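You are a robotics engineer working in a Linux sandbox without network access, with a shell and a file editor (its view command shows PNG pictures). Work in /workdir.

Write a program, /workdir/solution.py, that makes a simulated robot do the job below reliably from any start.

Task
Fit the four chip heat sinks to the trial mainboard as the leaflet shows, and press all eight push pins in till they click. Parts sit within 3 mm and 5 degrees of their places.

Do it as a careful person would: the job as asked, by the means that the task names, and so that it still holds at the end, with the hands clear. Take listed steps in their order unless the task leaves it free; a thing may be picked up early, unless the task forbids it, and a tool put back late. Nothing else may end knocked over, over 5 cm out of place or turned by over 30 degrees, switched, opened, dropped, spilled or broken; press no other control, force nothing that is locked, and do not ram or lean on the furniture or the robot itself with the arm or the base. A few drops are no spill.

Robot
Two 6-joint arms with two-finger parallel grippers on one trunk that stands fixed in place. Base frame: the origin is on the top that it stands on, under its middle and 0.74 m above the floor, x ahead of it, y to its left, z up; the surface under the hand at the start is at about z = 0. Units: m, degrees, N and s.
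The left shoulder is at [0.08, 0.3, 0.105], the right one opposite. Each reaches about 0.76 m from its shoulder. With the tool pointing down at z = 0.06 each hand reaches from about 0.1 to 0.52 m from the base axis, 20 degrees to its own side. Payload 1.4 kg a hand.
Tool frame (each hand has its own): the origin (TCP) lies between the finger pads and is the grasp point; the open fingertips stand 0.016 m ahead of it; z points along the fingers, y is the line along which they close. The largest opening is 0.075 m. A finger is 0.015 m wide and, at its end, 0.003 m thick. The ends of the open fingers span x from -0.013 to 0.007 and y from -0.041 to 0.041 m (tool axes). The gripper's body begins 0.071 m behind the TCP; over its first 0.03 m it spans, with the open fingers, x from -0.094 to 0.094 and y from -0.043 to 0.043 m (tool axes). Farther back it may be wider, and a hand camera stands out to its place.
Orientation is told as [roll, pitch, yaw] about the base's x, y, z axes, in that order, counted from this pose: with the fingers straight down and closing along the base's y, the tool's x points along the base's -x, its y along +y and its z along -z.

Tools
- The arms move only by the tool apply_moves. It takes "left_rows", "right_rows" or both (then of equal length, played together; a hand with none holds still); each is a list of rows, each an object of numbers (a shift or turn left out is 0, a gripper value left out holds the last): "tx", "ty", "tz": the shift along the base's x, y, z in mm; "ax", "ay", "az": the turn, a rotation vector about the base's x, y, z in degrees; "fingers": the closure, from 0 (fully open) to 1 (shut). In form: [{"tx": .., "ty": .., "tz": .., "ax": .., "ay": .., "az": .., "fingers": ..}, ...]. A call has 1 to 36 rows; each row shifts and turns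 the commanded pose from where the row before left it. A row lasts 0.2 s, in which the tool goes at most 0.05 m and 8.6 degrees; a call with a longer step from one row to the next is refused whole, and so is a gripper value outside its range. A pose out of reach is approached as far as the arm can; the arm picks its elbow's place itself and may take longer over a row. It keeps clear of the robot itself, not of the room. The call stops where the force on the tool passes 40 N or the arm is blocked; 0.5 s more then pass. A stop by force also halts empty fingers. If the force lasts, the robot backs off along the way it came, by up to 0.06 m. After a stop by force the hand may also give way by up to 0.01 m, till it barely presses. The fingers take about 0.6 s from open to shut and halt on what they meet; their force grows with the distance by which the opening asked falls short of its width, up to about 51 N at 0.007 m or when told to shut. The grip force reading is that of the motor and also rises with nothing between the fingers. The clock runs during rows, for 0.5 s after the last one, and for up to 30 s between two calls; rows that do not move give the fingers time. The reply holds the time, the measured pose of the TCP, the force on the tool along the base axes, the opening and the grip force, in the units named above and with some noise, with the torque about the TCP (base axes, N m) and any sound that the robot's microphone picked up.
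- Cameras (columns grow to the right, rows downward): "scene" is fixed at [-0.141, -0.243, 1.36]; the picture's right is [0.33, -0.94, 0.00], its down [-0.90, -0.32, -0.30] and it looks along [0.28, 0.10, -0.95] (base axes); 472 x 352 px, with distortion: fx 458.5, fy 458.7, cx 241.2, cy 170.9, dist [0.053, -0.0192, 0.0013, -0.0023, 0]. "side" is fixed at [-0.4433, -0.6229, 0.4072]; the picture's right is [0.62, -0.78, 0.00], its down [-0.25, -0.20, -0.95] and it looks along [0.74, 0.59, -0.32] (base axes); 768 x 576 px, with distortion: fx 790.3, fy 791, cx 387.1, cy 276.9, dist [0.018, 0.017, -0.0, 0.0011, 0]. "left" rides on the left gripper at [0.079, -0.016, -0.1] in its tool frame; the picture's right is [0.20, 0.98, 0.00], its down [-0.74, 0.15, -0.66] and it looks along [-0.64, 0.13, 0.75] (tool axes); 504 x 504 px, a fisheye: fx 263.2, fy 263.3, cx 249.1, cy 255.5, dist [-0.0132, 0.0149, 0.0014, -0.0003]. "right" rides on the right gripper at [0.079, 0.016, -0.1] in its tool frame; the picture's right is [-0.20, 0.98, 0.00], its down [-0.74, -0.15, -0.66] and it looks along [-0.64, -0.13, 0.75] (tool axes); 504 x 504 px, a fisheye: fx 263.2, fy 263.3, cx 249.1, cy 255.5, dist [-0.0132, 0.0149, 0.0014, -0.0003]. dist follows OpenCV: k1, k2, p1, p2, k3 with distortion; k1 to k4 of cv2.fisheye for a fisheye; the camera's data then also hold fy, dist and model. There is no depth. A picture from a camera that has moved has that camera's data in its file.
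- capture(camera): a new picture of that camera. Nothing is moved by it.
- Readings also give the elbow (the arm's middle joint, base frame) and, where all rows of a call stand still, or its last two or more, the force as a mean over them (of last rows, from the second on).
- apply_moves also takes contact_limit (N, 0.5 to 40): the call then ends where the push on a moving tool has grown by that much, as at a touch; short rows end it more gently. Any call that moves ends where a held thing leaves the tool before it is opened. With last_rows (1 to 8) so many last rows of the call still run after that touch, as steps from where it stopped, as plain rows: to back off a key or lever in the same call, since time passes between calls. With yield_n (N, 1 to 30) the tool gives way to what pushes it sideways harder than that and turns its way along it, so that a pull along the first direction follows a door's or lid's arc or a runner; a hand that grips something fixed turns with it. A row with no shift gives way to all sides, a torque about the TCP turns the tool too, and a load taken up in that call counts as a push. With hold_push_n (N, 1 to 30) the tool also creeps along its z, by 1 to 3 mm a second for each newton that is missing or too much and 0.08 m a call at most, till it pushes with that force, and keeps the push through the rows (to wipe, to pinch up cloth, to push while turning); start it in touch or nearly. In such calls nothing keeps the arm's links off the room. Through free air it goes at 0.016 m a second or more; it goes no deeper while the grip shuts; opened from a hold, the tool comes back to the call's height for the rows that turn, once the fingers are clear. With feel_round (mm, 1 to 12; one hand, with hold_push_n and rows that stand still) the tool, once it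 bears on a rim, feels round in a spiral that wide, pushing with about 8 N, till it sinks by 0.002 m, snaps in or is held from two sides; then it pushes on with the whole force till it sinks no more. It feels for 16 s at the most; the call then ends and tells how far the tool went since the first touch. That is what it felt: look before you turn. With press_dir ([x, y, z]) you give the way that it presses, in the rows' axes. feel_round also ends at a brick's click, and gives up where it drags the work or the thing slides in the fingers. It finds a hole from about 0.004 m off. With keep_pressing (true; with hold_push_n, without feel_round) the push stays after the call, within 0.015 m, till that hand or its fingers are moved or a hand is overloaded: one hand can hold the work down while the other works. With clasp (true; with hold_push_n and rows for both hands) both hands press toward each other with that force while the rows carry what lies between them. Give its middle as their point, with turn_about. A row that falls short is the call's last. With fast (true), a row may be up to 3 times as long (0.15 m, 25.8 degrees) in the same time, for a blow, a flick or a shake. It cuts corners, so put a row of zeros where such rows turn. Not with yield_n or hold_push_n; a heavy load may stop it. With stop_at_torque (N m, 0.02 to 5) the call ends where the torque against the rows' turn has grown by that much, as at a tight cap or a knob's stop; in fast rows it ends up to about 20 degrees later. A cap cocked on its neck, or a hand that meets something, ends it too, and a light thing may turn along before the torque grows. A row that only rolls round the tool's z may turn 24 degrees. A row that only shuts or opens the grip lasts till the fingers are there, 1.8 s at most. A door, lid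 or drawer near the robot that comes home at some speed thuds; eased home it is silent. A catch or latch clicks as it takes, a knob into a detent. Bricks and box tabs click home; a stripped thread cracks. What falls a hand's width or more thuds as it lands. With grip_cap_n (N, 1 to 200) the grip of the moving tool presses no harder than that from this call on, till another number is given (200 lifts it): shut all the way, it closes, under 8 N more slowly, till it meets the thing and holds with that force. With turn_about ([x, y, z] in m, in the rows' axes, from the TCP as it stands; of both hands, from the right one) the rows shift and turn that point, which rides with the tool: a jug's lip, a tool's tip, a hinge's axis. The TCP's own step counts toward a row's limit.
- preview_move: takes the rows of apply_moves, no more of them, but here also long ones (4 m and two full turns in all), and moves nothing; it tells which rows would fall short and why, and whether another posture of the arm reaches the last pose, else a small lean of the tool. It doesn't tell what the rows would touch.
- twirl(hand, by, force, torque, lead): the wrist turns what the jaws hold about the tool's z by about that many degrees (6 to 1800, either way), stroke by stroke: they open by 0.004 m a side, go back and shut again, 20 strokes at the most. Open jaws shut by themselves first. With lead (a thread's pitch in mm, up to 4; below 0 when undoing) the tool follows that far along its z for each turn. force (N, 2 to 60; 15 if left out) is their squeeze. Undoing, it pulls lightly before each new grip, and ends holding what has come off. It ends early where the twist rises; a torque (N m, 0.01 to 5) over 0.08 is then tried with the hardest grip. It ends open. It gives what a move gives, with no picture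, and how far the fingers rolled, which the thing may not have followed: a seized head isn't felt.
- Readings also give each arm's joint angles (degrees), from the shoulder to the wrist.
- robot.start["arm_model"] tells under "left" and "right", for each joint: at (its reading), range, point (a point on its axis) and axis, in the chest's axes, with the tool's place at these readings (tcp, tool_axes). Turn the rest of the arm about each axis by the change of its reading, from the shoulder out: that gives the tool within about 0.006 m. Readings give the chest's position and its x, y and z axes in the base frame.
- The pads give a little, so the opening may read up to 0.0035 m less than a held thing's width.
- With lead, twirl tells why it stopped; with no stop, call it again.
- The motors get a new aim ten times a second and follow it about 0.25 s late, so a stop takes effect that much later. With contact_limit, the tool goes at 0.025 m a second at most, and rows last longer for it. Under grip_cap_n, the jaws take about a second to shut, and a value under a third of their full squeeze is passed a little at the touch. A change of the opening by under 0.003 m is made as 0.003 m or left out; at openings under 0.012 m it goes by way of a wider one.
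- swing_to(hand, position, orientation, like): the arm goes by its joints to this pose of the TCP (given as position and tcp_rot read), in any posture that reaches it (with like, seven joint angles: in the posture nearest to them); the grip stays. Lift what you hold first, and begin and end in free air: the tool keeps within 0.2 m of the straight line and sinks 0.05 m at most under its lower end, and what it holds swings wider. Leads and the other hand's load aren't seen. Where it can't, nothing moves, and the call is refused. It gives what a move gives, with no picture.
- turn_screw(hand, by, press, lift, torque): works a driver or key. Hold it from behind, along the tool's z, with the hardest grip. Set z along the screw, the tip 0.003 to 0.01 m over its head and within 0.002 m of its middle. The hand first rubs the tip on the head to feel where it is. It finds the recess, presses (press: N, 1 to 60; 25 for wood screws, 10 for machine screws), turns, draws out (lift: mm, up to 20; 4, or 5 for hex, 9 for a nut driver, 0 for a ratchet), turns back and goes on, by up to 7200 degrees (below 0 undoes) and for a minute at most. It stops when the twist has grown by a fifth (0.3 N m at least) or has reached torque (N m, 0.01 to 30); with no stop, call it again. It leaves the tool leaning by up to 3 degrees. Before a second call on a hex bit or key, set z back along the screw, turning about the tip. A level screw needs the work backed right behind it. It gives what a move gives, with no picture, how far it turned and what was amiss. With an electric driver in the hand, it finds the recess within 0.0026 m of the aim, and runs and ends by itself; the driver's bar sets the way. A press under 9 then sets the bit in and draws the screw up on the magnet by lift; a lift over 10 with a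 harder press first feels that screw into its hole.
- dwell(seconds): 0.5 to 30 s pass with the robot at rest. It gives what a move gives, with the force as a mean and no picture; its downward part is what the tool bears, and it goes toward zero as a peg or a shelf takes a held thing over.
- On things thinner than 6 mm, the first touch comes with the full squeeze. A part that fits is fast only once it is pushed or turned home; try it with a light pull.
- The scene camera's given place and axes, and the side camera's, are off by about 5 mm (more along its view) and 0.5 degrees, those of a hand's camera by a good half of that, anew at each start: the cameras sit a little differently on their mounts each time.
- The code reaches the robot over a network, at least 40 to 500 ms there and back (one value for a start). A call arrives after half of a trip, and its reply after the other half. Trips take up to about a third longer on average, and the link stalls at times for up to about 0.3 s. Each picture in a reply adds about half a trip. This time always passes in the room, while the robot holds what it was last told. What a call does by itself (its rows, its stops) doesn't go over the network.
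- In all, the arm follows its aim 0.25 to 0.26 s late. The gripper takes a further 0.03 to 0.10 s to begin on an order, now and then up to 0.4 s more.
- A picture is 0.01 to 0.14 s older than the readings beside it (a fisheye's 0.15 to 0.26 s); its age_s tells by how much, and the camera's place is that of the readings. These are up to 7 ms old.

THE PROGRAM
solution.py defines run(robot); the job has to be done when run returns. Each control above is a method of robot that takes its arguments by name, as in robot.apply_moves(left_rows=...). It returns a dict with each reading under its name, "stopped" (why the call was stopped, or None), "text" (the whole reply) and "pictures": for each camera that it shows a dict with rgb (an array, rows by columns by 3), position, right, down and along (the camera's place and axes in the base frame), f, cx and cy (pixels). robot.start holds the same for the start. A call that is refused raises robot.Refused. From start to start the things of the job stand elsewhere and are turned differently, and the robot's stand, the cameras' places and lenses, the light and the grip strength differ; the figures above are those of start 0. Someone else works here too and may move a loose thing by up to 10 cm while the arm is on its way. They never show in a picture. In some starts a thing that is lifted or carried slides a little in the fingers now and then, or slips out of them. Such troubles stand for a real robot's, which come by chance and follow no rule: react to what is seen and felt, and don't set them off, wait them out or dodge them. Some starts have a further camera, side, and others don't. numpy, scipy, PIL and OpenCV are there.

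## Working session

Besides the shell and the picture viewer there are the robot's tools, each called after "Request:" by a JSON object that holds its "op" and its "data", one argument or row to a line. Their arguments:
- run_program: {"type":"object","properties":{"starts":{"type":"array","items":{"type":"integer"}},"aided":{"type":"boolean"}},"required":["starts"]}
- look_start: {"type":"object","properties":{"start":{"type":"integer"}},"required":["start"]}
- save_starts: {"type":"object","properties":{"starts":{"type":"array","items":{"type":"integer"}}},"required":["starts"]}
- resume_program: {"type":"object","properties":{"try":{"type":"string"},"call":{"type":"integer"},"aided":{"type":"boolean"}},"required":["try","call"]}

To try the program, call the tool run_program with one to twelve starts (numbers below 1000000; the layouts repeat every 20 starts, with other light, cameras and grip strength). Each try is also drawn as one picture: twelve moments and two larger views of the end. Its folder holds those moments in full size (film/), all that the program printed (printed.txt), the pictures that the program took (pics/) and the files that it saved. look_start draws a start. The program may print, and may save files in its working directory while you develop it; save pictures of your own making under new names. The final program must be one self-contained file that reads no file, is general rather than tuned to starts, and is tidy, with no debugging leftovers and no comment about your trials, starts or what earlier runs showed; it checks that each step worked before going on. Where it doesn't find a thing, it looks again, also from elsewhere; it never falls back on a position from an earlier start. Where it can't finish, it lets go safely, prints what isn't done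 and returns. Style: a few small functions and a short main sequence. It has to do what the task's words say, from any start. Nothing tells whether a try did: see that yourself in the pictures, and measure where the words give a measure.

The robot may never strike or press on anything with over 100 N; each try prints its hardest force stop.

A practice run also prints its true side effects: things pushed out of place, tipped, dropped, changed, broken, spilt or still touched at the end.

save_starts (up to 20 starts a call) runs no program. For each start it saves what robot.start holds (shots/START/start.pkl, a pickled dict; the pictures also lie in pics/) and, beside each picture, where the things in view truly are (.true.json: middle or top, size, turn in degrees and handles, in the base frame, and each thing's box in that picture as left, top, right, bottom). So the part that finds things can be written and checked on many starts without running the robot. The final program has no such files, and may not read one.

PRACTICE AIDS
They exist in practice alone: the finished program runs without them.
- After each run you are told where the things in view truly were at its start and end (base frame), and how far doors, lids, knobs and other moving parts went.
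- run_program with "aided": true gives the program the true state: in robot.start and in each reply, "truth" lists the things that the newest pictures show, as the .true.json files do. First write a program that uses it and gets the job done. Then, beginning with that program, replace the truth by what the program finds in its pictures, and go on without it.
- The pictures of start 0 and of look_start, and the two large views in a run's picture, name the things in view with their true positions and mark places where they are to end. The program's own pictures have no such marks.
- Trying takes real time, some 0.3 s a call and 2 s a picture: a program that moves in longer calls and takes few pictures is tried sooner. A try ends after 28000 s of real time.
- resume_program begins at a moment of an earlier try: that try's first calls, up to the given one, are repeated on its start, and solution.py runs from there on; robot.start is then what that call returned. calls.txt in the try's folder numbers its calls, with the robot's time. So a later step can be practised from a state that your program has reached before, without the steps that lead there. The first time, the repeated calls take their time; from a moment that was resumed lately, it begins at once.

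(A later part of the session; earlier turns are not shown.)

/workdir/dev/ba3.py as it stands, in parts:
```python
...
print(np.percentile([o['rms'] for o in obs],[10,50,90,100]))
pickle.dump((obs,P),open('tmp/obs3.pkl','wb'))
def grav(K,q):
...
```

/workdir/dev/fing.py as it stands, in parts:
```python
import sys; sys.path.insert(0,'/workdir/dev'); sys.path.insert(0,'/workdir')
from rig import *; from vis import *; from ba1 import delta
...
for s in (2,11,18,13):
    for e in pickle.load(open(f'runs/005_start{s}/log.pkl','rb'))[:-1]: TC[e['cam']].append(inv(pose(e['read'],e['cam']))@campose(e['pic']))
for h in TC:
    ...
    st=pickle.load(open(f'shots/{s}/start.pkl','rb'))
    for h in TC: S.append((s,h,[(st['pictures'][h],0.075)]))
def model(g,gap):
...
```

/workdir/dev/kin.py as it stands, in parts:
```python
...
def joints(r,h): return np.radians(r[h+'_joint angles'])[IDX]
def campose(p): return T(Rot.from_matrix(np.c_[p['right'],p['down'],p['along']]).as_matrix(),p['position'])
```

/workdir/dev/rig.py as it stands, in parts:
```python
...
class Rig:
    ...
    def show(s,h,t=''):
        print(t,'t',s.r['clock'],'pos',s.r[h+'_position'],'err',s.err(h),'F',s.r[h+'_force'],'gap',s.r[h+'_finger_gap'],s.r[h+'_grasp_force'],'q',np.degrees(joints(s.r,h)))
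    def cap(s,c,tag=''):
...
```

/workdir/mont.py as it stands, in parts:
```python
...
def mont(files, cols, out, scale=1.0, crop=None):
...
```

```bash
cd /workdir; cat > dev/core0.py <<'E'
import cv2
import numpy as np
from scipy.spatial.transform import Rotation

MM = 0.001
DEG = np.pi / 180
X, Y, Z = np.eye(3)
DOWN = np.diag([-1.0, 1.0, -1.0])

def turn(vector):
    return cv2.Rodrigues(np.asarray(vector, float))[0]

def pose(position=(0, 0, 0), axes=np.eye(3)):
    m = np.eye(4)
    m[:3, :3], m[:3, 3] = axes, position
    return m

def twist(x):
    return pose(x[:3], turn(x[3:6]))

def inv(m):
    return pose(-m[:3, :3].T @ m[:3, 3], m[:3, :3].T)

def carry(m, points):
    return np.asarray(points) @ m[:3, :3].T + m[:3, 3]

def between(a, b):
    return np.r_[b[:3, 3] - a[:3, 3], Rotation.from_matrix(b[:3, :3] @ a[:3, :3].T).as_rotvec()]

def unit(v):
    return v / np.linalg.norm(v, axis=-1, keepdims=True)

def jacobian(f, x, h=1e-5):
    y = f(x)
    return y, np.array([(f(x + h * e) - y) / h for e in np.eye(len(x))]).T

class View:
    def __init__(self, picture, place=None):
        self.lens = picture
        self.rgb = cv2.GaussianBlur(picture["rgb"].astype(np.float32), (0, 0), 0.6)
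        axes = np.c_[picture["right"], picture["down"], picture["along"]]
        self.place = pose(picture["position"], axes) if place is None else place

    def project(self, points):
        x, y, z = np.moveaxis((points - self.place[:3, 3]) @ self.place[:3, :3], -1, 0)
        lens, k = self.lens, self.lens["dist"]
        if lens["model"] == "fisheye":
            r = np.hypot(x, y) + 1e-12
            t = np.arctan2(r, z)
            s = t * np.polyval([k[3], k[2], k[1], k[0], 1], t * t) / r
            u, v = x * s, y * s
        else:
            x, y = x / z, y / z
            r = x * x + y * y
            s = np.polyval([k[4], k[1], k[0], 1], r)
            u = x * s + 2 * k[2] * x * y + k[3] * (r + 2 * x * x)
            v = y * s + 2 * k[3] * x * y + k[2] * (r + 2 * y * y)
        return np.stack([lens["f"] * u + lens["cx"], lens["fy"] * v + lens["cy"]], -1)

    def sample(self, uv):
        uv = uv.astype(np.float32)
        return cv2.remap(self.rgb, uv[..., 0], uv[..., 1], cv2.INTER_CUBIC)

    def inside(self, uv, rim=6):
        size = np.array(self.rgb.shape[1::-1])
        ok = ((uv > rim) & (uv < size - rim)).all(-1)
        if self.lens["model"] == "fisheye":
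            ok &= np.linalg.norm(uv - size / 2, axis=-1) < 0.555 * size[0] - rim
        return ok

def edge(a, b, outward, colour, n):
    """rows: point, tangent, outward, colour step"""
    a, b = np.array(a, float), np.array(b, float)
    points = a + (np.arange(n)[:, None] + 0.5) / n * (b - a)
    return np.c_[points, np.tile(np.r_[unit(b - a), outward, colour], (n, 1))]

def rectangle(centre, size, colour, n, part=0.9):
    half = np.r_[size, 0] / 2
    return np.vstack([edge(centre + s * half * o - part * half * t, centre + s * half * o + part * half * t, s * o, colour, n)
                      for o, t in ((X, Y), (Y, X)) for s in (-1, 1)])

def circle(centre, radius, colour, n=10):
    a = np.arange(n) * 2 * np.pi / n
    out = np.c_[np.cos(a), np.sin(a), 0 * a]
    return np.c_[centre + radius * out, np.cross(Z, out), out, np.tile(colour, (n, 1))]

def find_edges(view, edges, place, reach):
    points = carry(place, edges[:, :3])
    uv = view.project(points)
    along, out = (view.project(points + 1e-4 * edges[:, k:k + 3] @ place[:3, :3].T) - uv for k in (3, 6))
    along = unit(along)
    normal = along[:, ::-1] * [1, -1]
    normal *= np.sign((normal * out).sum(1))[:, None]
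    steps = np.arange(-reach - 1, reach + 1.1, 0.5)
    line = uv[:, None] + steps[:, None] * normal[:, None]
    colours = sum(view.sample(line + k * along[:, None]) for k in (-1, 0, 1)) / 3
    profile = (colours * edges[:, None, 9:12]).sum(2)
    fall = (profile[:, :-2] - profile[:, 2:]) / (colours.mean((1, 2))[:, None] + 20)
    k = (fall * (1 - 0.5 * (steps[1:-1] / reach) ** 2))[:, 1:-1].argmax(1) + 1
    a, b, c = (fall[np.arange(len(k)), k + d] for d in (-1, 0, 1))
    offset = steps[k + 1] + 0.5 * np.clip(0.5 * (a - c) / np.minimum(a - 2 * b + c, -1e-6), -1, 1)
    return uv + offset[:, None] * normal, normal, (b > 0.03) & view.inside(uv)

def fit(views, edges, place, x, spread, reaches):
    """views: list; edges(view, m) -> rows; place(x) -> pose"""
    start, spread = np.array(x, float), np.array(spread, float)
    x = start.copy()
    for reach in reaches:
        seen = []
        for view in views:
            rows = edges(view, place(x))
            uv, normal, ok = find_edges(view, rows, place(x), reach)
            seen.append((view, rows[ok, :3], uv[ok], normal[ok], len(rows)))
        def misses(x):
            m = place(x)
            return np.concatenate([((v.project(carry(m, p)) - uv) * n).sum(1) for v, p, uv, n, _ in seen])
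        for scale in (0.6, 0.3, 0.15):
            r, j = jacobian(misses, x)
            w = 1 / (1 + (r / (scale * reach + 0.1)) ** 2) / 0.5 ** 2
            info = j.T * w @ j + np.diag(spread ** -2)
            x -= np.linalg.solve(info, j.T * w @ r + (x - start) / spread ** 2)
    r = misses(x)
    return x, (np.abs(r) < 0.8).sum() / max(1, sum(s[-1] for s in seen)), np.linalg.inv(info)

BOARD_TOP, CHIP_TOP = 11.5 * MM, 14 * MM
SEATS = np.array([[40, 58], [42, -60], [-42, 64], [-40, -54]]) * MM
HOLE = np.array([[-9, 38], [4, 33], [-2, 31], [0, 42]]) * MM
BODY = np.array([[50, 50, 26], [40, 40, 18], [36, 36, 24], [34, 58, 16]]) * MM

def board_edges():
    rows = [rectangle(Z * BOARD_TOP, [0.17, 0.24], [-0.7, 1, -0.3], 24),
            rectangle(Z * (BOARD_TOP - 3.5 * MM), [0.2003, 0.2703], [0.8, 0, -0.6], 12)]
    for seat, hole, body in zip(SEATS, HOLE, BODY):
        rows.append(rectangle(np.r_[seat, CHIP_TOP], body[:2] - 13.5 * MM, [0.33, 0.33, 0.33], 4, 0.8))
        rows += [circle(np.r_[seat + s * hole, CHIP_TOP], 2 * MM, [-0.5, -0.5, 0], 8) for s in (1, -1)]
    return np.vstack(rows)
E
cat > tmp/t.py <<'E'
import sys; sys.path.insert(0,'/workdir/dev'); sys.path.insert(0,'/workdir')
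import pickle, time, kin
from core0 import *
from scipy.optimize import least_squares
np.set_printoptions(precision=4,suppress=True,linewidth=170)
obs,P=pickle.load(open('tmp/obs3.pkl','rb')); E=board_edges(); out=[]
SH=pose([0,0.002,0.002])
for s in (2,11,18,13):
    L=pickle.load(open(f'runs/005_start{s}/log.pkl','rb')); st=L.pop()
    for h in ('left','right'):
        K=kin.Kin(st,h); oo=[o for o in obs if o['s']==s and o['h']==h and o['rms']<0.2]
        Tc=inv(kin.pose(st,h))@kin.campose(st['pictures'][h])
        def cam(r,x): return K.fk(K.ik(kin.pose(r,h),kin.joints(r,h))+x[3:9])@Tc@twist(x[9:15])
        def res(x):
            B=pose([x[0],x[1],0],turn(Z*x[2])); tip=pose(Z*0.14)
            return np.r_[np.ravel([between(cam(o['read'],x)@tip,B@SH@o['C']@tip)/np.repeat([5e-4,3e-3],3) for o in oo]),x[3:9]/0.05,x[9:12]/0.003,x[12:]/0.005]
        B0=kin.campose(oo[0]['p'])@inv(oo[0]['C'])
        x=least_squares(res,np.r_[B0[:2,3],np.zeros(13)],loss='soft_l1',x_scale=0.01,max_nfev=15).x; B=pose([x[0],x[1],0],turn(Z*x[2])); sc=[]
        t=time.time()
        for k,e in enumerate(L):
            if e['cam']!=h: continue
            v=View(e['pic'],cam(e['read'],x))
            y,q,cov=fit([v],lambda v,m:E,lambda y:B@twist(y),np.zeros(6),[0.01]*3+[0.05]*3,(8,4,2,2))
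            sc.append(q); out.append(dict(s=s,h=h,k=k,C=inv(B@twist(y))@v.place,q=q,read=e['read'],cmd=e['cmd'][h],cp=kin.campose(e['pic']),sd=np.sqrt(np.diag(cov))))
        print(s,h,np.round(sc,2)[:12],(time.time()-t)/24,out[-1]['sd'])
pickle.dump(out,open('tmp/obs4.pkl','wb'))
E
time python3 tmp/t.py
```

```text
2 left [0.81 0.68 0.72 0.85 0.92 0.87 0.74 0.79 0.72 0.63 0.74 0.72] 0.03070095181465149 [0.0001 0.0001 0.0001 0.0009 0.0016 0.0007]
2 right [0.94 0.64 0.79 0.68 0.89 0.94 0.83 0.69 0.73 0.6  0.71 0.64] 0.03030306100845337 [0.     0.0001 0.0001 0.001  0.0014 0.0007]
11 left [0.74 0.74 0.67 0.73 0.89 0.71 0.74 0.52 0.7  0.76 0.9  0.77] 0.0334548552831014 [0.     0.0001 0.0001 0.001  0.0017 0.0007]
11 right [0.76 0.96 0.69 0.76 0.74 0.93 0.92 0.74 0.89 0.82 0.88 0.83] 0.025913019975026447 [0.     0.0001 0.0001 0.001  0.0013 0.0007]
18 left [0.74 0.78 0.72 0.53 0.67 0.5  0.9  0.88 0.67 0.57 0.74 0.62] 0.030269265174865723 [0.0001 0.0001 0.0001 0.001  0.002  0.0007]
18 right [0.68 0.74 0.68 0.75 0.82 0.47 0.87 0.14 0.67 0.5  0.17 0.18] 0.02358730634053548 [0.0001 0.0001 0.0001 0.0009 0.0018 0.0008]
13 left [0.91 0.76 0.74 0.88 0.89 0.49 0.89 0.86 0.78 0.69 0.76 0.79] 0.030817270278930664 [0.     0.0001 0.0001 0.0007 0.0012 0.0006]
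13 right [0.92 0.78 0.68 0.91 0.89 0.9  0.47 0.92 0.96 0.62 0.6  0.83] 0.030575921138127644 [0.     0.0001 0.0001 0.001  0.0014 0.0007]
real	0m38.593s
user	0m36.807s
sys	0m0.311s
```

```bash
cd /workdir && ls && ls dev runs && cat dev/core0.py && cat dev/kin.py && cat dev/rig.py
```

```text
dev
mont.py
pics
runs
shots
solution.py
start0
tmp
dev:
__pycache__
ba1.py
ba2.py
ba3.py
core0.py
fing.py
kin.py
rig.py
vis.py

runs:
002_start3
003_start0
004_start3
005_start11
005_start13
005_start18
005_start2
006_start1
007_start2
008_start13
008_start14
008_start2
008_start8
import cv2
import numpy as np
from scipy.spatial.transform import Rotation

MM = 0.001
DEG = np.pi / 180
X, Y, Z = np.eye(3)
DOWN = np.diag([-1.0, 1.0, -1.0])

def turn(vector):
    return cv2.Rodrigues(np.asarray(vector, float))[0]

def pose(position=(0, 0, 0), axes=np.eye(3)):
    m = np.eye(4)
    m[:3, :3], m[:3, 3] = axes, position
    return m

def twist(x):
    return pose(x[:3], turn(x[3:6]))

def inv(m):
    return pose(-m[:3, :3].T @ m[:3, 3], m[:3, :3].T)

def carry(m, points):
    return np.asarray(points) @ m[:3, :3].T + m[:3, 3]

def between(a, b):
    return np.r_[b[:3, 3] - a[:3, 3], Rotation.from_matrix(b[:3, :3] @ a[:3, :3].T).as_rotvec()]

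def unit(v):
    return v / np.linalg.norm(v, axis=-1, keepdims=True)

def jacobian(f, x, h=1e-5):
    y = f(x)
    return y, np.array([(f(x + h * e) - y) / h for e in np.eye(len(x))]).T

class View:
    def __init__(self, picture, place=None):
        self.lens = picture
        self.rgb = cv2.GaussianBlur(picture["rgb"].astype(np.float32), (0, 0), 0.6)
        axes = np.c_[picture["right"], picture["down"], picture["along"]]
        self.place = pose(picture["position"], axes) if place is None else place

    def project(self, points):
        x, y, z = np.moveaxis((points - self.place[:3, 3]) @ self.place[:3, :3], -1, 0)
        lens, k = self.lens, self.lens["dist"]
        if lens["model"] == "fisheye":
            r = np.hypot(x, y) + 1e-12
            t = np.arctan2(r, z)
            s = t * np.polyval([k[3], k[2], k[1], k[0], 1], t * t) / r
            u, v = x * s, y * s
        else:
            x, y = x / z, y / z
            r = x * x + y * y
            s = np.polyval([k[4], k[1], k[0], 1], r)
            u = x * s + 2 * k[2] * x * y + k[3] * (r + 2 * x * x)
            v = y * s + 2 * k[3] * x * y + k[2] * (r + 2 * y * y)
        return np.stack([lens["f"] * u + lens["cx"], lens["fy"] * v + lens["cy"]], -1)

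    def sample(self, uv):
        uv = uv.astype(np.float32)
        return cv2.remap(self.rgb, uv[..., 0], uv[..., 1], cv2.INTER_CUBIC)

    def inside(self, uv, rim=6):
        size = np.array(self.rgb.shape[1::-1])
        ok = ((uv > rim) & (uv < size - rim)).all(-1)
        if self.lens["model"] == "fisheye":
            ok &= np.linalg.norm(uv - size / 2, axis=-1) < 0.555 * size[0] - rim
        return ok

def edge(a, b, outward, colour, n):
    """rows: point, tangent, outward, colour step"""
    a, b = np.array(a, float), np.array(b, float)
    points = a + (np.arange(n)[:, None] + 0.5) / n * (b - a)
    return np.c_[points, np.tile(np.r_[unit(b - a), outward, colour], (n, 1))]

def rectangle(centre, size, colour, n, part=0.9):
    half = np.r_[size, 0] / 2
    return np.vstack([edge(centre + s * half * o - part * half * t, centre + s * half * o + part * half * t, s * o, colour, n)
                      for o, t in ((X, Y), (Y, X)) for s in (-1, 1)])

def circle(centre, radius, colour, n=10):
    a = np.arange(n) * 2 * np.pi / n
    out = np.c_[np.cos(a), np.sin(a), 0 * a]
    return np.c_[centre + radius * out, np.cross(Z, out), out, np.tile(colour, (n, 1))]

def find_edges(view, edges, place, reach):
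    points = carry(place, edges[:, :3])
    uv = view.project(points)
    along, out = (view.project(points + 1e-4 * edges[:, k:k + 3] @ place[:3, :3].T) - uv for k in (3, 6))
    along = unit(along)
    normal = along[:, ::-1] * [1, -1]
    normal *= np.sign((normal * out).sum(1))[:, None]
    steps = np.arange(-reach - 1, reach + 1.1, 0.5)
    line = uv[:, None] + steps[:, None] * normal[:, None]
    colours = sum(view.sample(line + k * along[:, None]) for k in (-1, 0, 1)) / 3
    profile = (colours * edges[:, None, 9:12]).sum(2)
    fall = (profile[:, :-2] - profile[:, 2:]) / (colours.mean((1, 2))[:, None] + 20)
    k = (fall * (1 - 0.5 * (steps[1:-1] / reach) ** 2))[:, 1:-1].argmax(1) + 1
    a, b, c = (fall[np.arange(len(k)), k + d] for d in (-1, 0, 1))
    offset = steps[k + 1] + 0.5 * np.clip(0.5 * (a - c) / np.minimum(a - 2 * b + c, -1e-6), -1, 1)
    return uv + offset[:, None] * normal, normal, (b > 0.03) & view.inside(uv)

def fit(views, edges, place, x, spread, reaches):
    """views: list; edges(view, m) -> rows; place(x) -> pose"""
    start, spread = np.array(x, float), np.array(spread, float)
    x = start.copy()
    for reach in reaches:
        seen = []
        for view in views:
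            rows = edges(view, place(x))
            uv, normal, ok = find_edges(view, rows, place(x), reach)
            seen.append((view, rows[ok, :3], uv[ok], normal[ok], len(rows)))
        def misses(x):
            m = place(x)
            return np.concatenate([((v.project(carry(m, p)) - uv) * n).sum(1) for v, p, uv, n, _ in seen])
        for scale in (0.6, 0.3, 0.15):
            r, j = jacobian(misses, x)
            w = 1 / (1 + (r / (scale * reach + 0.1)) ** 2) / 0.5 ** 2
            info = j.T * w @ j + np.diag(spread ** -2)
            x -= np.linalg.solve(info, j.T * w @ r + (x - start) / spread ** 2)
    r = misses(x)
    return x, (np.abs(r) < 0.8).sum() / max(1, sum(s[-1] for s in seen)), np.linalg.inv(info)

BOARD_TOP, CHIP_TOP = 11.5 * MM, 14 * MM
SEATS = np.array([[40, 58], [42, -60], [-42, 64], [-40, -54]]) * MM
HOLE = np.array([[-9, 38], [4, 33], [-2, 31], [0, 42]]) * MM
BODY = np.array([[50, 50, 26], [40, 40, 18], [36, 36, 24], [34, 58, 16]]) * MM

def board_edges():
    rows = [rectangle(Z * BOARD_TOP, [0.17, 0.24], [-0.7, 1, -0.3], 24),
            rectangle(Z * (BOARD_TOP - 3.5 * MM), [0.2003, 0.2703], [0.8, 0, -0.6], 12)]
    for seat, hole, body in zip(SEATS, HOLE, BODY):
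        rows.append(rectangle(np.r_[seat, CHIP_TOP], body[:2] - 13.5 * MM, [0.33, 0.33, 0.33], 4, 0.8))
        rows += [circle(np.r_[seat + s * hole, CHIP_TOP], 2 * MM, [-0.5, -0.5, 0], 8) for s in (1, -1)]
    return np.vstack(rows)
import numpy as np
from scipy.spatial.transform import Rotation as Rot
R0=np.diag([-1.,1,-1])
def T(R=np.eye(3),p=(0,0,0)):
    M=np.eye(4); M[:3,:3]=R; M[:3,3]=p; return M
def inv(M):
    return T(M[:3,:3].T,-M[:3,:3].T@M[:3,3])
def rv(w): 
    w=np.asarray(w,float); t=np.linalg.norm(w)
    if t<1e-12: return np.eye(3)
    k=w/t; K=np.array([[0,-k[2],k[1]],[k[2],0,-k[0]],[-k[1],k[0],0]])
    return np.eye(3)+np.sin(t)*K+(1-np.cos(t))*K@K
def logR(R): return Rot.from_matrix(R).as_rotvec()
def rpy(p,a): return T(Rot.from_euler('xyz',a,degrees=True).as_matrix()@R0,p)
def pose(r,h): return rpy(r[h+'_position'],r[h+'_tcp_rot'])
def diff(A,B): return np.r_[A[:3,3]-B[:3,3],logR(A[:3,:3]@B[:3,:3].T)]
IDX=[0,1,3,4,5,6]
class Kin:
    def __init__(s,start,h):
        m=start['arm_model'][h]
        s.at=np.radians(m['at'])[IDX]; s.rng=np.radians(m['range'])[IDX]
        s.pt=np.array(m['point'])[IDX]+start['chest position']; s.ax=np.array(m['axis'])[IDX]
        s.ax/=np.linalg.norm(s.ax,axis=1)[:,None]
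        s.T0=T(Rot.from_matrix(np.array(m['tool_axes']).T).as_matrix(),np.array(m['tcp'])+start['chest position'])
    def fk(s,q,jac=False):
        M=np.eye(4); P=[];A=[]
        for i in range(6):
            P.append(M[:3,:3]@s.pt[i]+M[:3,3]); A.append(M[:3,:3]@s.ax[i])
            R=rv(s.ax[i]*(q[i]-s.at[i])); M=M@T(R,s.pt[i]-R@s.pt[i])
        M=M@s.T0
        if not jac: return M
        P=np.array(P);A=np.array(A)
        return M,np.r_[np.cross(A,M[:3,3]-P).T,A.T],P
    def ik(s,M,q=None):
        q=s.at.copy() if q is None else q.copy()
        for _ in range(60):
            F,J,_=s.fk(q,True); e=diff(M,F)
            if np.abs(e).max()<1e-5: return q
            d=np.linalg.solve(J.T@J+1e-5*np.eye(6),J.T@e)
            q+=d*min(1,0.4/np.abs(d).max())
        return None
    def margin(s,q):
        return -1 if q is None else np.degrees(min((q-s.rng[:,0]).min(),(s.rng[:,1]-q).min()))
def joints(r,h): return np.radians(r[h+'_joint angles'])[IDX]
def campose(p): return T(Rot.from_matrix(np.c_[p['right'],p['down'],p['along']]).as_matrix(),p['position'])
import pickle, time
from kin import *
np.set_printoptions(precision=4,suppress=True,linewidth=170)
class Rig:
    def __init__(s,robot):
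        s.robot=robot; s.r=robot.start; s.log=[]
        s.K={h:Kin(robot.start,h) for h in ('left','right')} if 'arm_model' in robot.start else None
        s.cmd={h:pose(s.r,h) for h in ('left','right')}
    def step(s,h,d,n=None,f=None,hold=0,**kw):
        d=np.r_[np.array(d[:3],float),d[3:] if len(d)>3 else [0,0,0]]
        n=n or int(max(np.linalg.norm(d[:3])/30,np.linalg.norm(d[3:])/7))+1
        row=dict(zip(['tx','ty','tz','ax','ay','az'],map(float,d/n)))
        if f is not None: row['fingers']=f
        s.r=s.robot.apply_moves(**{h+'_rows':[row]*n+[{'tx':0.}]*hold},**kw)
        s.cmd[h]=T(rv(np.radians(d[3:]))@s.cmd[h][:3,:3],s.cmd[h][:3,3]+d[:3]/1000)
        extra=[l for l in s.r['text'].split('\n') if not any(l.startswith(a) for a in ('left_','right_','chest','clock')) and 'joints allow' not in l]
        if extra or s.r['stopped']: print('   !',s.r['stopped'],extra)
        return s.r
    def go(s,h,M,f=None,**kw):
        d=diff(M,s.cmd[h]); return s.step(h,np.r_[d[:3]*1000,np.degrees(d[3:])],f=f,**kw)
    def err(s,h):
        d=diff(pose(s.r,h),s.cmd[h]); return np.r_[d[:3]*1000,np.degrees(d[3:])].round(1)
    def show(s,h,t=''):
        print(t,'t',s.r['clock'],'pos',s.r[h+'_position'],'err',s.err(h),'F',s.r[h+'_force'],'gap',s.r[h+'_finger_gap'],s.r[h+'_grasp_force'],'q',np.degrees(joints(s.r,h)))
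    def cap(s,c,tag=''):
        r=s.robot.capture(camera=c)
        s.log.append(dict(cam=c,tag=tag,pic=r['pictures'][c],read={k:v for k,v in s.r.items() if k not in('pictures',)},truth=r.get('truth'),cmd=dict(s.cmd)))
        return r['pictures'][c]
    def save(s): pickle.dump(s.log,open('log.pkl','wb'))
def frame(p,z,x):
    z=np.array(z,float); z/=np.linalg.norm(z); x=np.array(x,float); x-=z*(x@z); x/=np.linalg.norm(x)
    return T(np.c_[x,np.cross(z,x),z],p)
```

View /workdir/start0/pics/000_scene.png

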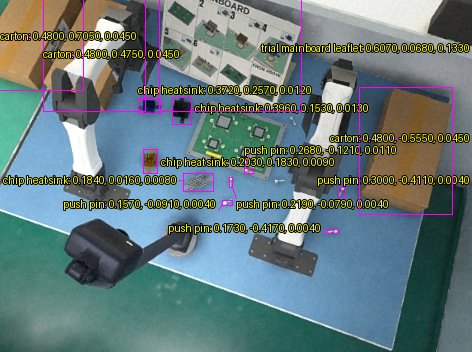

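View /workdir/start0/pics/000_side.png

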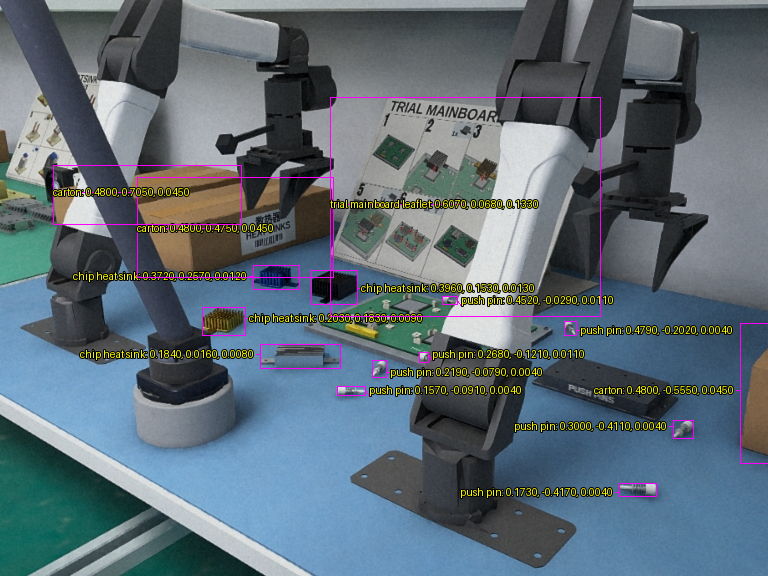

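```bash
cd /workdir && cat mont.py dev/vis.py && ls runs/006_start1 runs/006_start1/pics | head -80 && cat solution.py && python3 -c "
import json
for s in (0,1):
    t=json.load(open(f'shots/{s}/pics/000_scene.true.json'))
    print(json.dumps(t)[:3000])
"
```

```text
import cv2, numpy as np, sys, glob
def mont(files, cols, out, scale=1.0, crop=None):
    ims=[]
    for f in files:
        im=cv2.imread(f) if isinstance(f,str) else f
        if im is None: continue
        if crop: im=im[crop[1]:crop[3],crop[0]:crop[2]]
        if scale!=1: im=cv2.resize(im,None,fx=scale,fy=scale,interpolation=cv2.INTER_CUBIC)
        if isinstance(f,str):
            im=im.copy(); cv2.putText(im,'/'.join(f.split('/')[-3:])[-30:],(3,12),0,0.4,(0,0,255),1)
        ims.append(im)
    h=max(i.shape[0] for i in ims); w=max(i.shape[1] for i in ims)
    rows=(len(ims)+cols-1)//cols
    M=np.zeros((rows*h,cols*w,3),np.uint8)
    for k,i in enumerate(ims):
        M[k//cols*h:k//cols*h+i.shape[0],k%cols*w:k%cols*w+i.shape[1]]=i
    cv2.imwrite(out,M)
import cv2, numpy as np
from kin import *
def project(p,X,C=None):
    C=campose(p) if C is None else C
    c=(np.asarray(X,float)-C[:3,3])@C[:3,:3]
    x,y,z=c[...,0],c[...,1],c[...,2]; k=p['dist']
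    if p['model']=='fisheye':
        r=np.hypot(x,y)+1e-12; t=np.arctan2(r,z); t2=t*t
        s=t*(1+t2*(k[0]+t2*(k[1]+t2*(k[2]+t2*k[3]))))/r; u,v=x*s,y*s
    else:
        x,y=x/z,y/z; r2=x*x+y*y; s=1+r2*(k[0]+r2*(k[1]+r2*k[4]))
        u=x*s+2*k[2]*x*y+k[3]*(r2+2*x*x); v=y*s+k[2]*(r2+2*y*y)+2*k[3]*x*y
    return np.stack([p['f']*u+p['cx'],p['fy']*v+p['cy']],-1)
def rays(p,uv,C=None):
    C=campose(p) if C is None else C
    uv=np.asarray(uv,float); x=(uv[...,0]-p['cx'])/p['f']; y=(uv[...,1]-p['cy'])/p['fy']; k=p['dist']
    if p['model']=='fisheye':
        r=np.hypot(x,y)+1e-12; t=r.copy()
        for _ in range(8):
            t2=t*t; t=r/(1+t2*(k[0]+t2*(k[1]+t2*(k[2]+t2*k[3]))))
        d=np.stack([x/r*np.sin(t),y/r*np.sin(t),np.cos(t)],-1)
    else:
        K=np.array([[p['f'],0,p['cx']],[0,p['fy'],p['cy']],[0,0,1]])
        n=cv2.undistortPoints(uv.reshape(-1,1,2),K,np.array(k)).reshape(uv.shape)
        d=np.concatenate([n,np.ones_like(n[...,:1])],-1); d/=np.linalg.norm(d,axis=-1,keepdims=True)
    return d@C[:3,:3].T
def onplane(p,uv,z,C=None):
    C=campose(p) if C is None else C
    d=rays(p,uv,C); return C[:3,3]+d*((z-C[2,3])/d[...,2])[...,None]
def ortho(p,x0,x1,y0,y1,z,res,C=None,interp=cv2.INTER_CUBIC):
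    # rows: x from x1 down to x0; cols: y from y1 down to y0
    xs=np.arange(x1,x0,-res); ys=np.arange(y1,y0,-res)
    X,Y=np.meshgrid(xs,ys,indexing='ij')
    uv=project(p,np.stack([X,Y,np.full_like(X,z)],-1),C).astype(np.float32)
    return cv2.remap(p['rgb'],uv[...,0],uv[...,1],interp)
def bgr(a): return np.ascontiguousarray(a[...,::-1])
def edge_find(img,uv,n,reach):
    """img: float channel, high inside. returns offset along n, strength"""
    s=np.arange(-reach-1,reach+1.01,0.5,dtype=np.float32)
    t=np.stack([-n[:,1],n[:,0]],1)
    prof=0
    for k in (-1,0,1):
        g=((uv+k*t)[:,None]+s[None,:,None]*n[:,None]).astype(np.float32)
        prof=prof+cv2.remap(img,g[...,0],g[...,1],cv2.INTER_CUBIC)/3
    d=(prof[:,:-2]-prof[:,2:]); s=s[1:-1]
    k=np.clip(d.argmax(1),1,len(s)-2); i=np.arange(len(k))
    a,b,c=d[i,k-1],d[i,k],d[i,k+1]
    ok=(b>=a)&(b>=c)
    return s[k]+0.5*np.clip(0.5*(a-c)/np.minimum(a-2*b+c,-1e-6),-1,1), b*ok
def rect(cx,cy,w,h,z,n=12,m=0.9):
    t=np.linspace(-m,m,n); P=[];N=[]
    for a in (-1,1):
        P+= [np.c_[np.full(n,cx+a*w/2),cy+t*h/2],np.c_[cx+t*w/2,np.full(n,cy+a*h/2)]]; N+=[np.tile([a,0],(n,1)),np.tile([0,a],(n,1))]
    P=np.concatenate(P);N=np.concatenate(N)
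    return np.c_[P,np.full(len(P),z)],np.c_[N,np.zeros(len(N))]
def normals(p,X,N,C):
    uv=project(p,X,C); t=project(p,X+np.cross([0,0,1],N)*1e-4,C)-uv; o=project(p,X+N*1e-4,C)-uv
    n=np.stack([t[:,1],-t[:,0]],1); n/=np.linalg.norm(n,axis=1)[:,None]; n*=np.sign((n*o).sum(1))[:,None]
    return uv,n
runs/006_start1:
calls.txt
film
film.png
log.pkl
pics
printed.txt
solution.py

runs/006_start1/pics:
000_left.json
000_left.png
000_right.json
000_right.png
000_scene.json
000_scene.png
000_side.json
000_side.png
004_right.json
004_right.png
009_right.json
009_right.png
014_right.json
014_right.png
020_right.json
020_right.png
025_right.json
025_right.png
032_left.json
032_left.png
037_left.json
037_left.png
042_left.json
042_left.png
047_left.json
047_left.png
052_left.json
052_left.png
056_left.json
056_left.png
062_left.json
062_left.png
067_left.json
067_left.png
import sys; sys.path.insert(0,'/workdir/dev')
from rig import *
def run(robot):
    g=Rig(robot)
    for h,s in (('left',1),('right',-1)):
        g.go(h,rpy([0.22,s*0.3,0.12],[0,0,0]))
        g.go(h,rpy([0.16,s*0.42,0.09],[0,10,s*60]))
        for f in (0,0.33,0.66,0.85,1):
            g.step(h,[0,0,0],f=f,hold=1); g.cap(h,'own')
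        g.step(h,[0,0,0],f=0); g.go(h,rpy([0.22,s*0.3,0.12],[0,0,0]))
    if robot.start['pictures']['scene']['f']<280:
        R='right';L='left'
        g.go(R,frame([0.25,-0.15,0.12],[0.3,1,-1],[-1,0,0]),f=0.8)
        g.go(R,frame([0.2,0.0,0.07],[0.3,1,-0.35],[-1,0,0]),f=0.8)
        for p,y in (([0.29,0.03,0.11],-30),([0.25,0.08,0.1],-10),([0.31,0.05,0.09],-30),([0.22,0.10,0.07],-80)):
            g.go(L,rpy(p,[0,0,y]),hold=1); g.cap(L,'other'); g.cap(R,'otherown')
    g.save()
{"time_s": 0.0, "things": [{"name": "chip heat sink", "centre": [0.396, 0.153, 0.013], "size": [0.088, 0.05, 0.026], "yaw": 8.0, "tilt": 0, "foot_top_z": [0.0, 0.026], "box": [172, 97, 191, 124]}, {"name": "chip heat sink", "centre": [0.203, 0.183, 0.009], "size": [0.078, 0.04, 0.018], "yaw": -162.0, "tilt": 0, "foot_top_z": [0.0, 0.018], "box": [143, 149, 157, 173]}, {"name": "chip heat sink", "centre": [0.372, 0.257, 0.012], "size": [0.074, 0.036, 0.024], "yaw": -73.0, "tilt": 0, "foot_top_z": [0.0, 0.024], "box": [138, 99, 161, 113]}, {"name": "chip heat sink", "centre": [0.184, 0.016, 0.008], "size": [0.096, 0.034, 0.016], "yaw": 129.0, "tilt": 0, "foot_top_z": [0.0, 0.016], "box": [183, 173, 213, 191]}, {"name": "push pin", "centre": [0.3, -0.411, 0.004], "size": [0.01, 0.01, 0.032], "yaw": 80.0, "tilt": 85, "foot_top_z": [-0.003, 0.012], "box": [338, 187, 345, 196]}, {"name": "push pin", "centre": [0.268, -0.121, 0.011], "size": [0.01, 0.01, 0.032], "yaw": -170.0, "tilt": 85, "foot_top_z": [0.004, 0.019], "box": [244, 168, 253, 173]}, {"name": "push pin", "centre": [0.173, -0.417, 0.004], "size": [0.01, 0.01, 0.032], "yaw": 114.0, "tilt": 85, "foot_top_z": [-0.002, 0.011], "box": [327, 229, 338, 233]}, {"name": "push pin", "centre": [0.219, -0.079, 0.004], "size": [0.01, 0.01, 0.032], "yaw":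 -164.0, "tilt": 85, "foot_top_z": [-0.002, 0.011], "box": [229, 177, 232, 187]}, {"name": "push pin", "centre": [0.452, -0.029, 0.011], "size": [0.01, 0.01, 0.032], "yaw": -84.0, "tilt": 85, "foot_top_z": [0.005, 0.018]}, {"name": "push pin", "centre": [0.479, -0.202, 0.004], "size": [0.01, 0.01, 0.032], "yaw": -40.0, "tilt": 85, "foot_top_z": [-0.004, 0.013]}, {"name": "push pin", "centre": [0.272, -0.221, 0.004], "size": [0.01, 0.01, 0.032], "yaw": -63.0, "tilt": 85, "foot_top_z": [-0.002, 0.011]}, {"name": "push pin", "centre": [0.157, -0.091, 0.004], "size": [0.01, 0.01, 0.032], "yaw": -47.0, "tilt": 85, "foot_top_z": [-0.002, 0.011], "box": [222, 200, 232, 205]}, {"name": "carton", "centre": [0.48, 0.475, 0.045], "size": [0.34, 0.18, 0.09], "yaw": 0.0, "tilt": 0, "foot_top_z": [0.0, 0.09], "box": [43, -5, 145, 111]}, {"name": "carton", "centre": [0.48, -0.555, 0.045], "size": [0.34, 0.18, 0.09], "yaw": 0.0, "tilt": 0, "foot_top_z": [0.0, 0.09], "box": [359, 87, 452, 214]}, {"name": "trial mainboard leaflet", "centre": [0.607, 0.068, 0.133], "size": [0.42, 0.193, 0.265], "yaw": -95.0, "tilt": 0, "foot_top_z": [0.0, 0.265], "box": [159, -12, 301, 111]}, {"name": "carton", "centre": [0.48, 0.705, 0.045], "size": [0.34, 0.18, 0.09], "yaw": 0.0, "tilt": 0, "foot_top_z": [0.0, 0.09], "box": [-8, -14, 83, 90]}]}
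{"time_s": 0.0, "things": [{"name": "chip heat sink", "centre": [0.493, 0.402, 0.013], "size": [0.088, 0.05, 0.026], "yaw": 66.0, "tilt": 0, "foot_top_z": [0.0, 0.026], "box": [88, 168, 118, 190]}, {"name": "chip heat sink", "centre": [0.287, 0.311, 0.009], "size": [0.078, 0.04, 0.018], "yaw": -8.0, "tilt": 0, "foot_top_z": [0.0, 0.018]}, {"name": "chip heat sink", "centre": [0.215, 0.424, 0.012], "size": [0.074, 0.036, 0.024], "yaw": 17.0, "tilt": 0, "foot_top_z": [0.0, 0.024], "box": [135, 249, 159, 268]}, {"name": "chip heat sink", "centre": [0.226, 0.054, 0.008], "size": [0.096, 0.034, 0.016], "yaw": -105.0, "tilt": 0, "foot_top_z": [0.0, 0.016], "box": [235, 172, 266, 190]}, {"name": "push pin", "centre": [0.275, -0.144, 0.004], "size": [0.01, 0.01, 0.032], "yaw": 26.0, "tilt": 85, "foot_top_z": [-0.002, 0.011], "box": [286, 131, 296, 137]}, {"name": "push pin", "centre": [0.201, -0.29, 0.004], "size": [0.01, 0.01, 0.032], "yaw": 23.0, "tilt": 85, "foot_top_z": [-0.003, 0.012], "box": [341, 121, 344, 131]}, {"name": "push pin", "centre": [0.281, -0.295, 0.004], "size": [0.01, 0.01, 0.032], "yaw": 120.0, "tilt": 85, "foot_top_z": [-0.002, 0.011], "box": [325, 102, 330, 111]}, {"name": "push pin", "centre": [0.478, -0.213, 0.004], "size": [0.01, 0.01, 0.032], "yaw": -106.0, "tilt": 85, "foot_top_z": [-0.002, 0.011], "box": [263, 75, 273, 79]}, {"name": "push pin", "centre": [0.334, -0.124, 0.004], "size": [0.01, 0.01, 0.032], "yaw": -58.0, "tilt": 85, "foot_top_z": [-0.003, 0.012], "box": [269, 122, 279, 125]}, {"name": "push pin", "centre": [0.185, -0.051, 0.004], "size": [0.01, 0.01, 0.032], "yaw": -146.0, "tilt": 85, "foot_top_z": [-0.002, 0.011], "box": [281, 169, 291, 174]}, {"name": "push pin", "centre": [0.156, -0.169, 0.004], "size": [0.01, 0.01, 0.032], "yaw":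 -4.0, "tilt": 85, "foot_top_z": [-0.002, 0.011], "box": [319, 154, 327, 162]}, {"name": "push pin", "centre": [0.434, -0.106, 0.004], "size": [0.01, 0.01, 0.032], "yaw": 158.0, "tilt": 85, "foot_top_z": [-0.002, 0.011], "box": [249, 99, 253, 108]}, {"name": "carton", "centre": [0.48, -0.455, 0.045], "size": [0.34, 0.18, 0.09], "yaw": 0.0, "tilt": 0, "foot_top_z": [0.0, 0.09], "box": [273, -2, 384, 89]}, {"name": "trial mainboard leaflet", "centre": [0.596, 0.077, 0.133], "size": [0.42, 0.193, 0.265], "yaw": -87.0, "tilt": 0, "foot_top_z": [0.0, 0.265], "box": [83, -4, 244, 145]}, {"name": "carton", "centre": [0.48, 0.575, 0.045], "size": [0.34, 0.18, 0.09], "yaw": 0.0, "tilt": 0, "foot_top_z": [0.0, 0.09], "box": [-7, 145, 110, 285]}]}
```

```bash
cd /workdir && python3 -c "
from mont import mont
import glob
f=sorted(glob.glob('runs/006_start1/pics/0[0-9][1-9]_*.png'))
print(f)
mont(f[:6],3,'tmp/m1.png'); mont(f[6:12],3,'tmp/m2.png')
"
```

```text
['runs/006_start1/pics/004_right.png', 'runs/006_start1/pics/009_right.png', 'runs/006_start1/pics/014_right.png', 'runs/006_start1/pics/025_right.png', 'runs/006_start1/pics/032_left.png', 'runs/006_start1/pics/037_left.png', 'runs/006_start1/pics/042_left.png', 'runs/006_start1/pics/047_left.png', 'runs/006_start1/pics/052_left.png', 'runs/006_start1/pics/056_left.png', 'runs/006_start1/pics/062_left.png', 'runs/006_start1/pics/067_left.png']
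```

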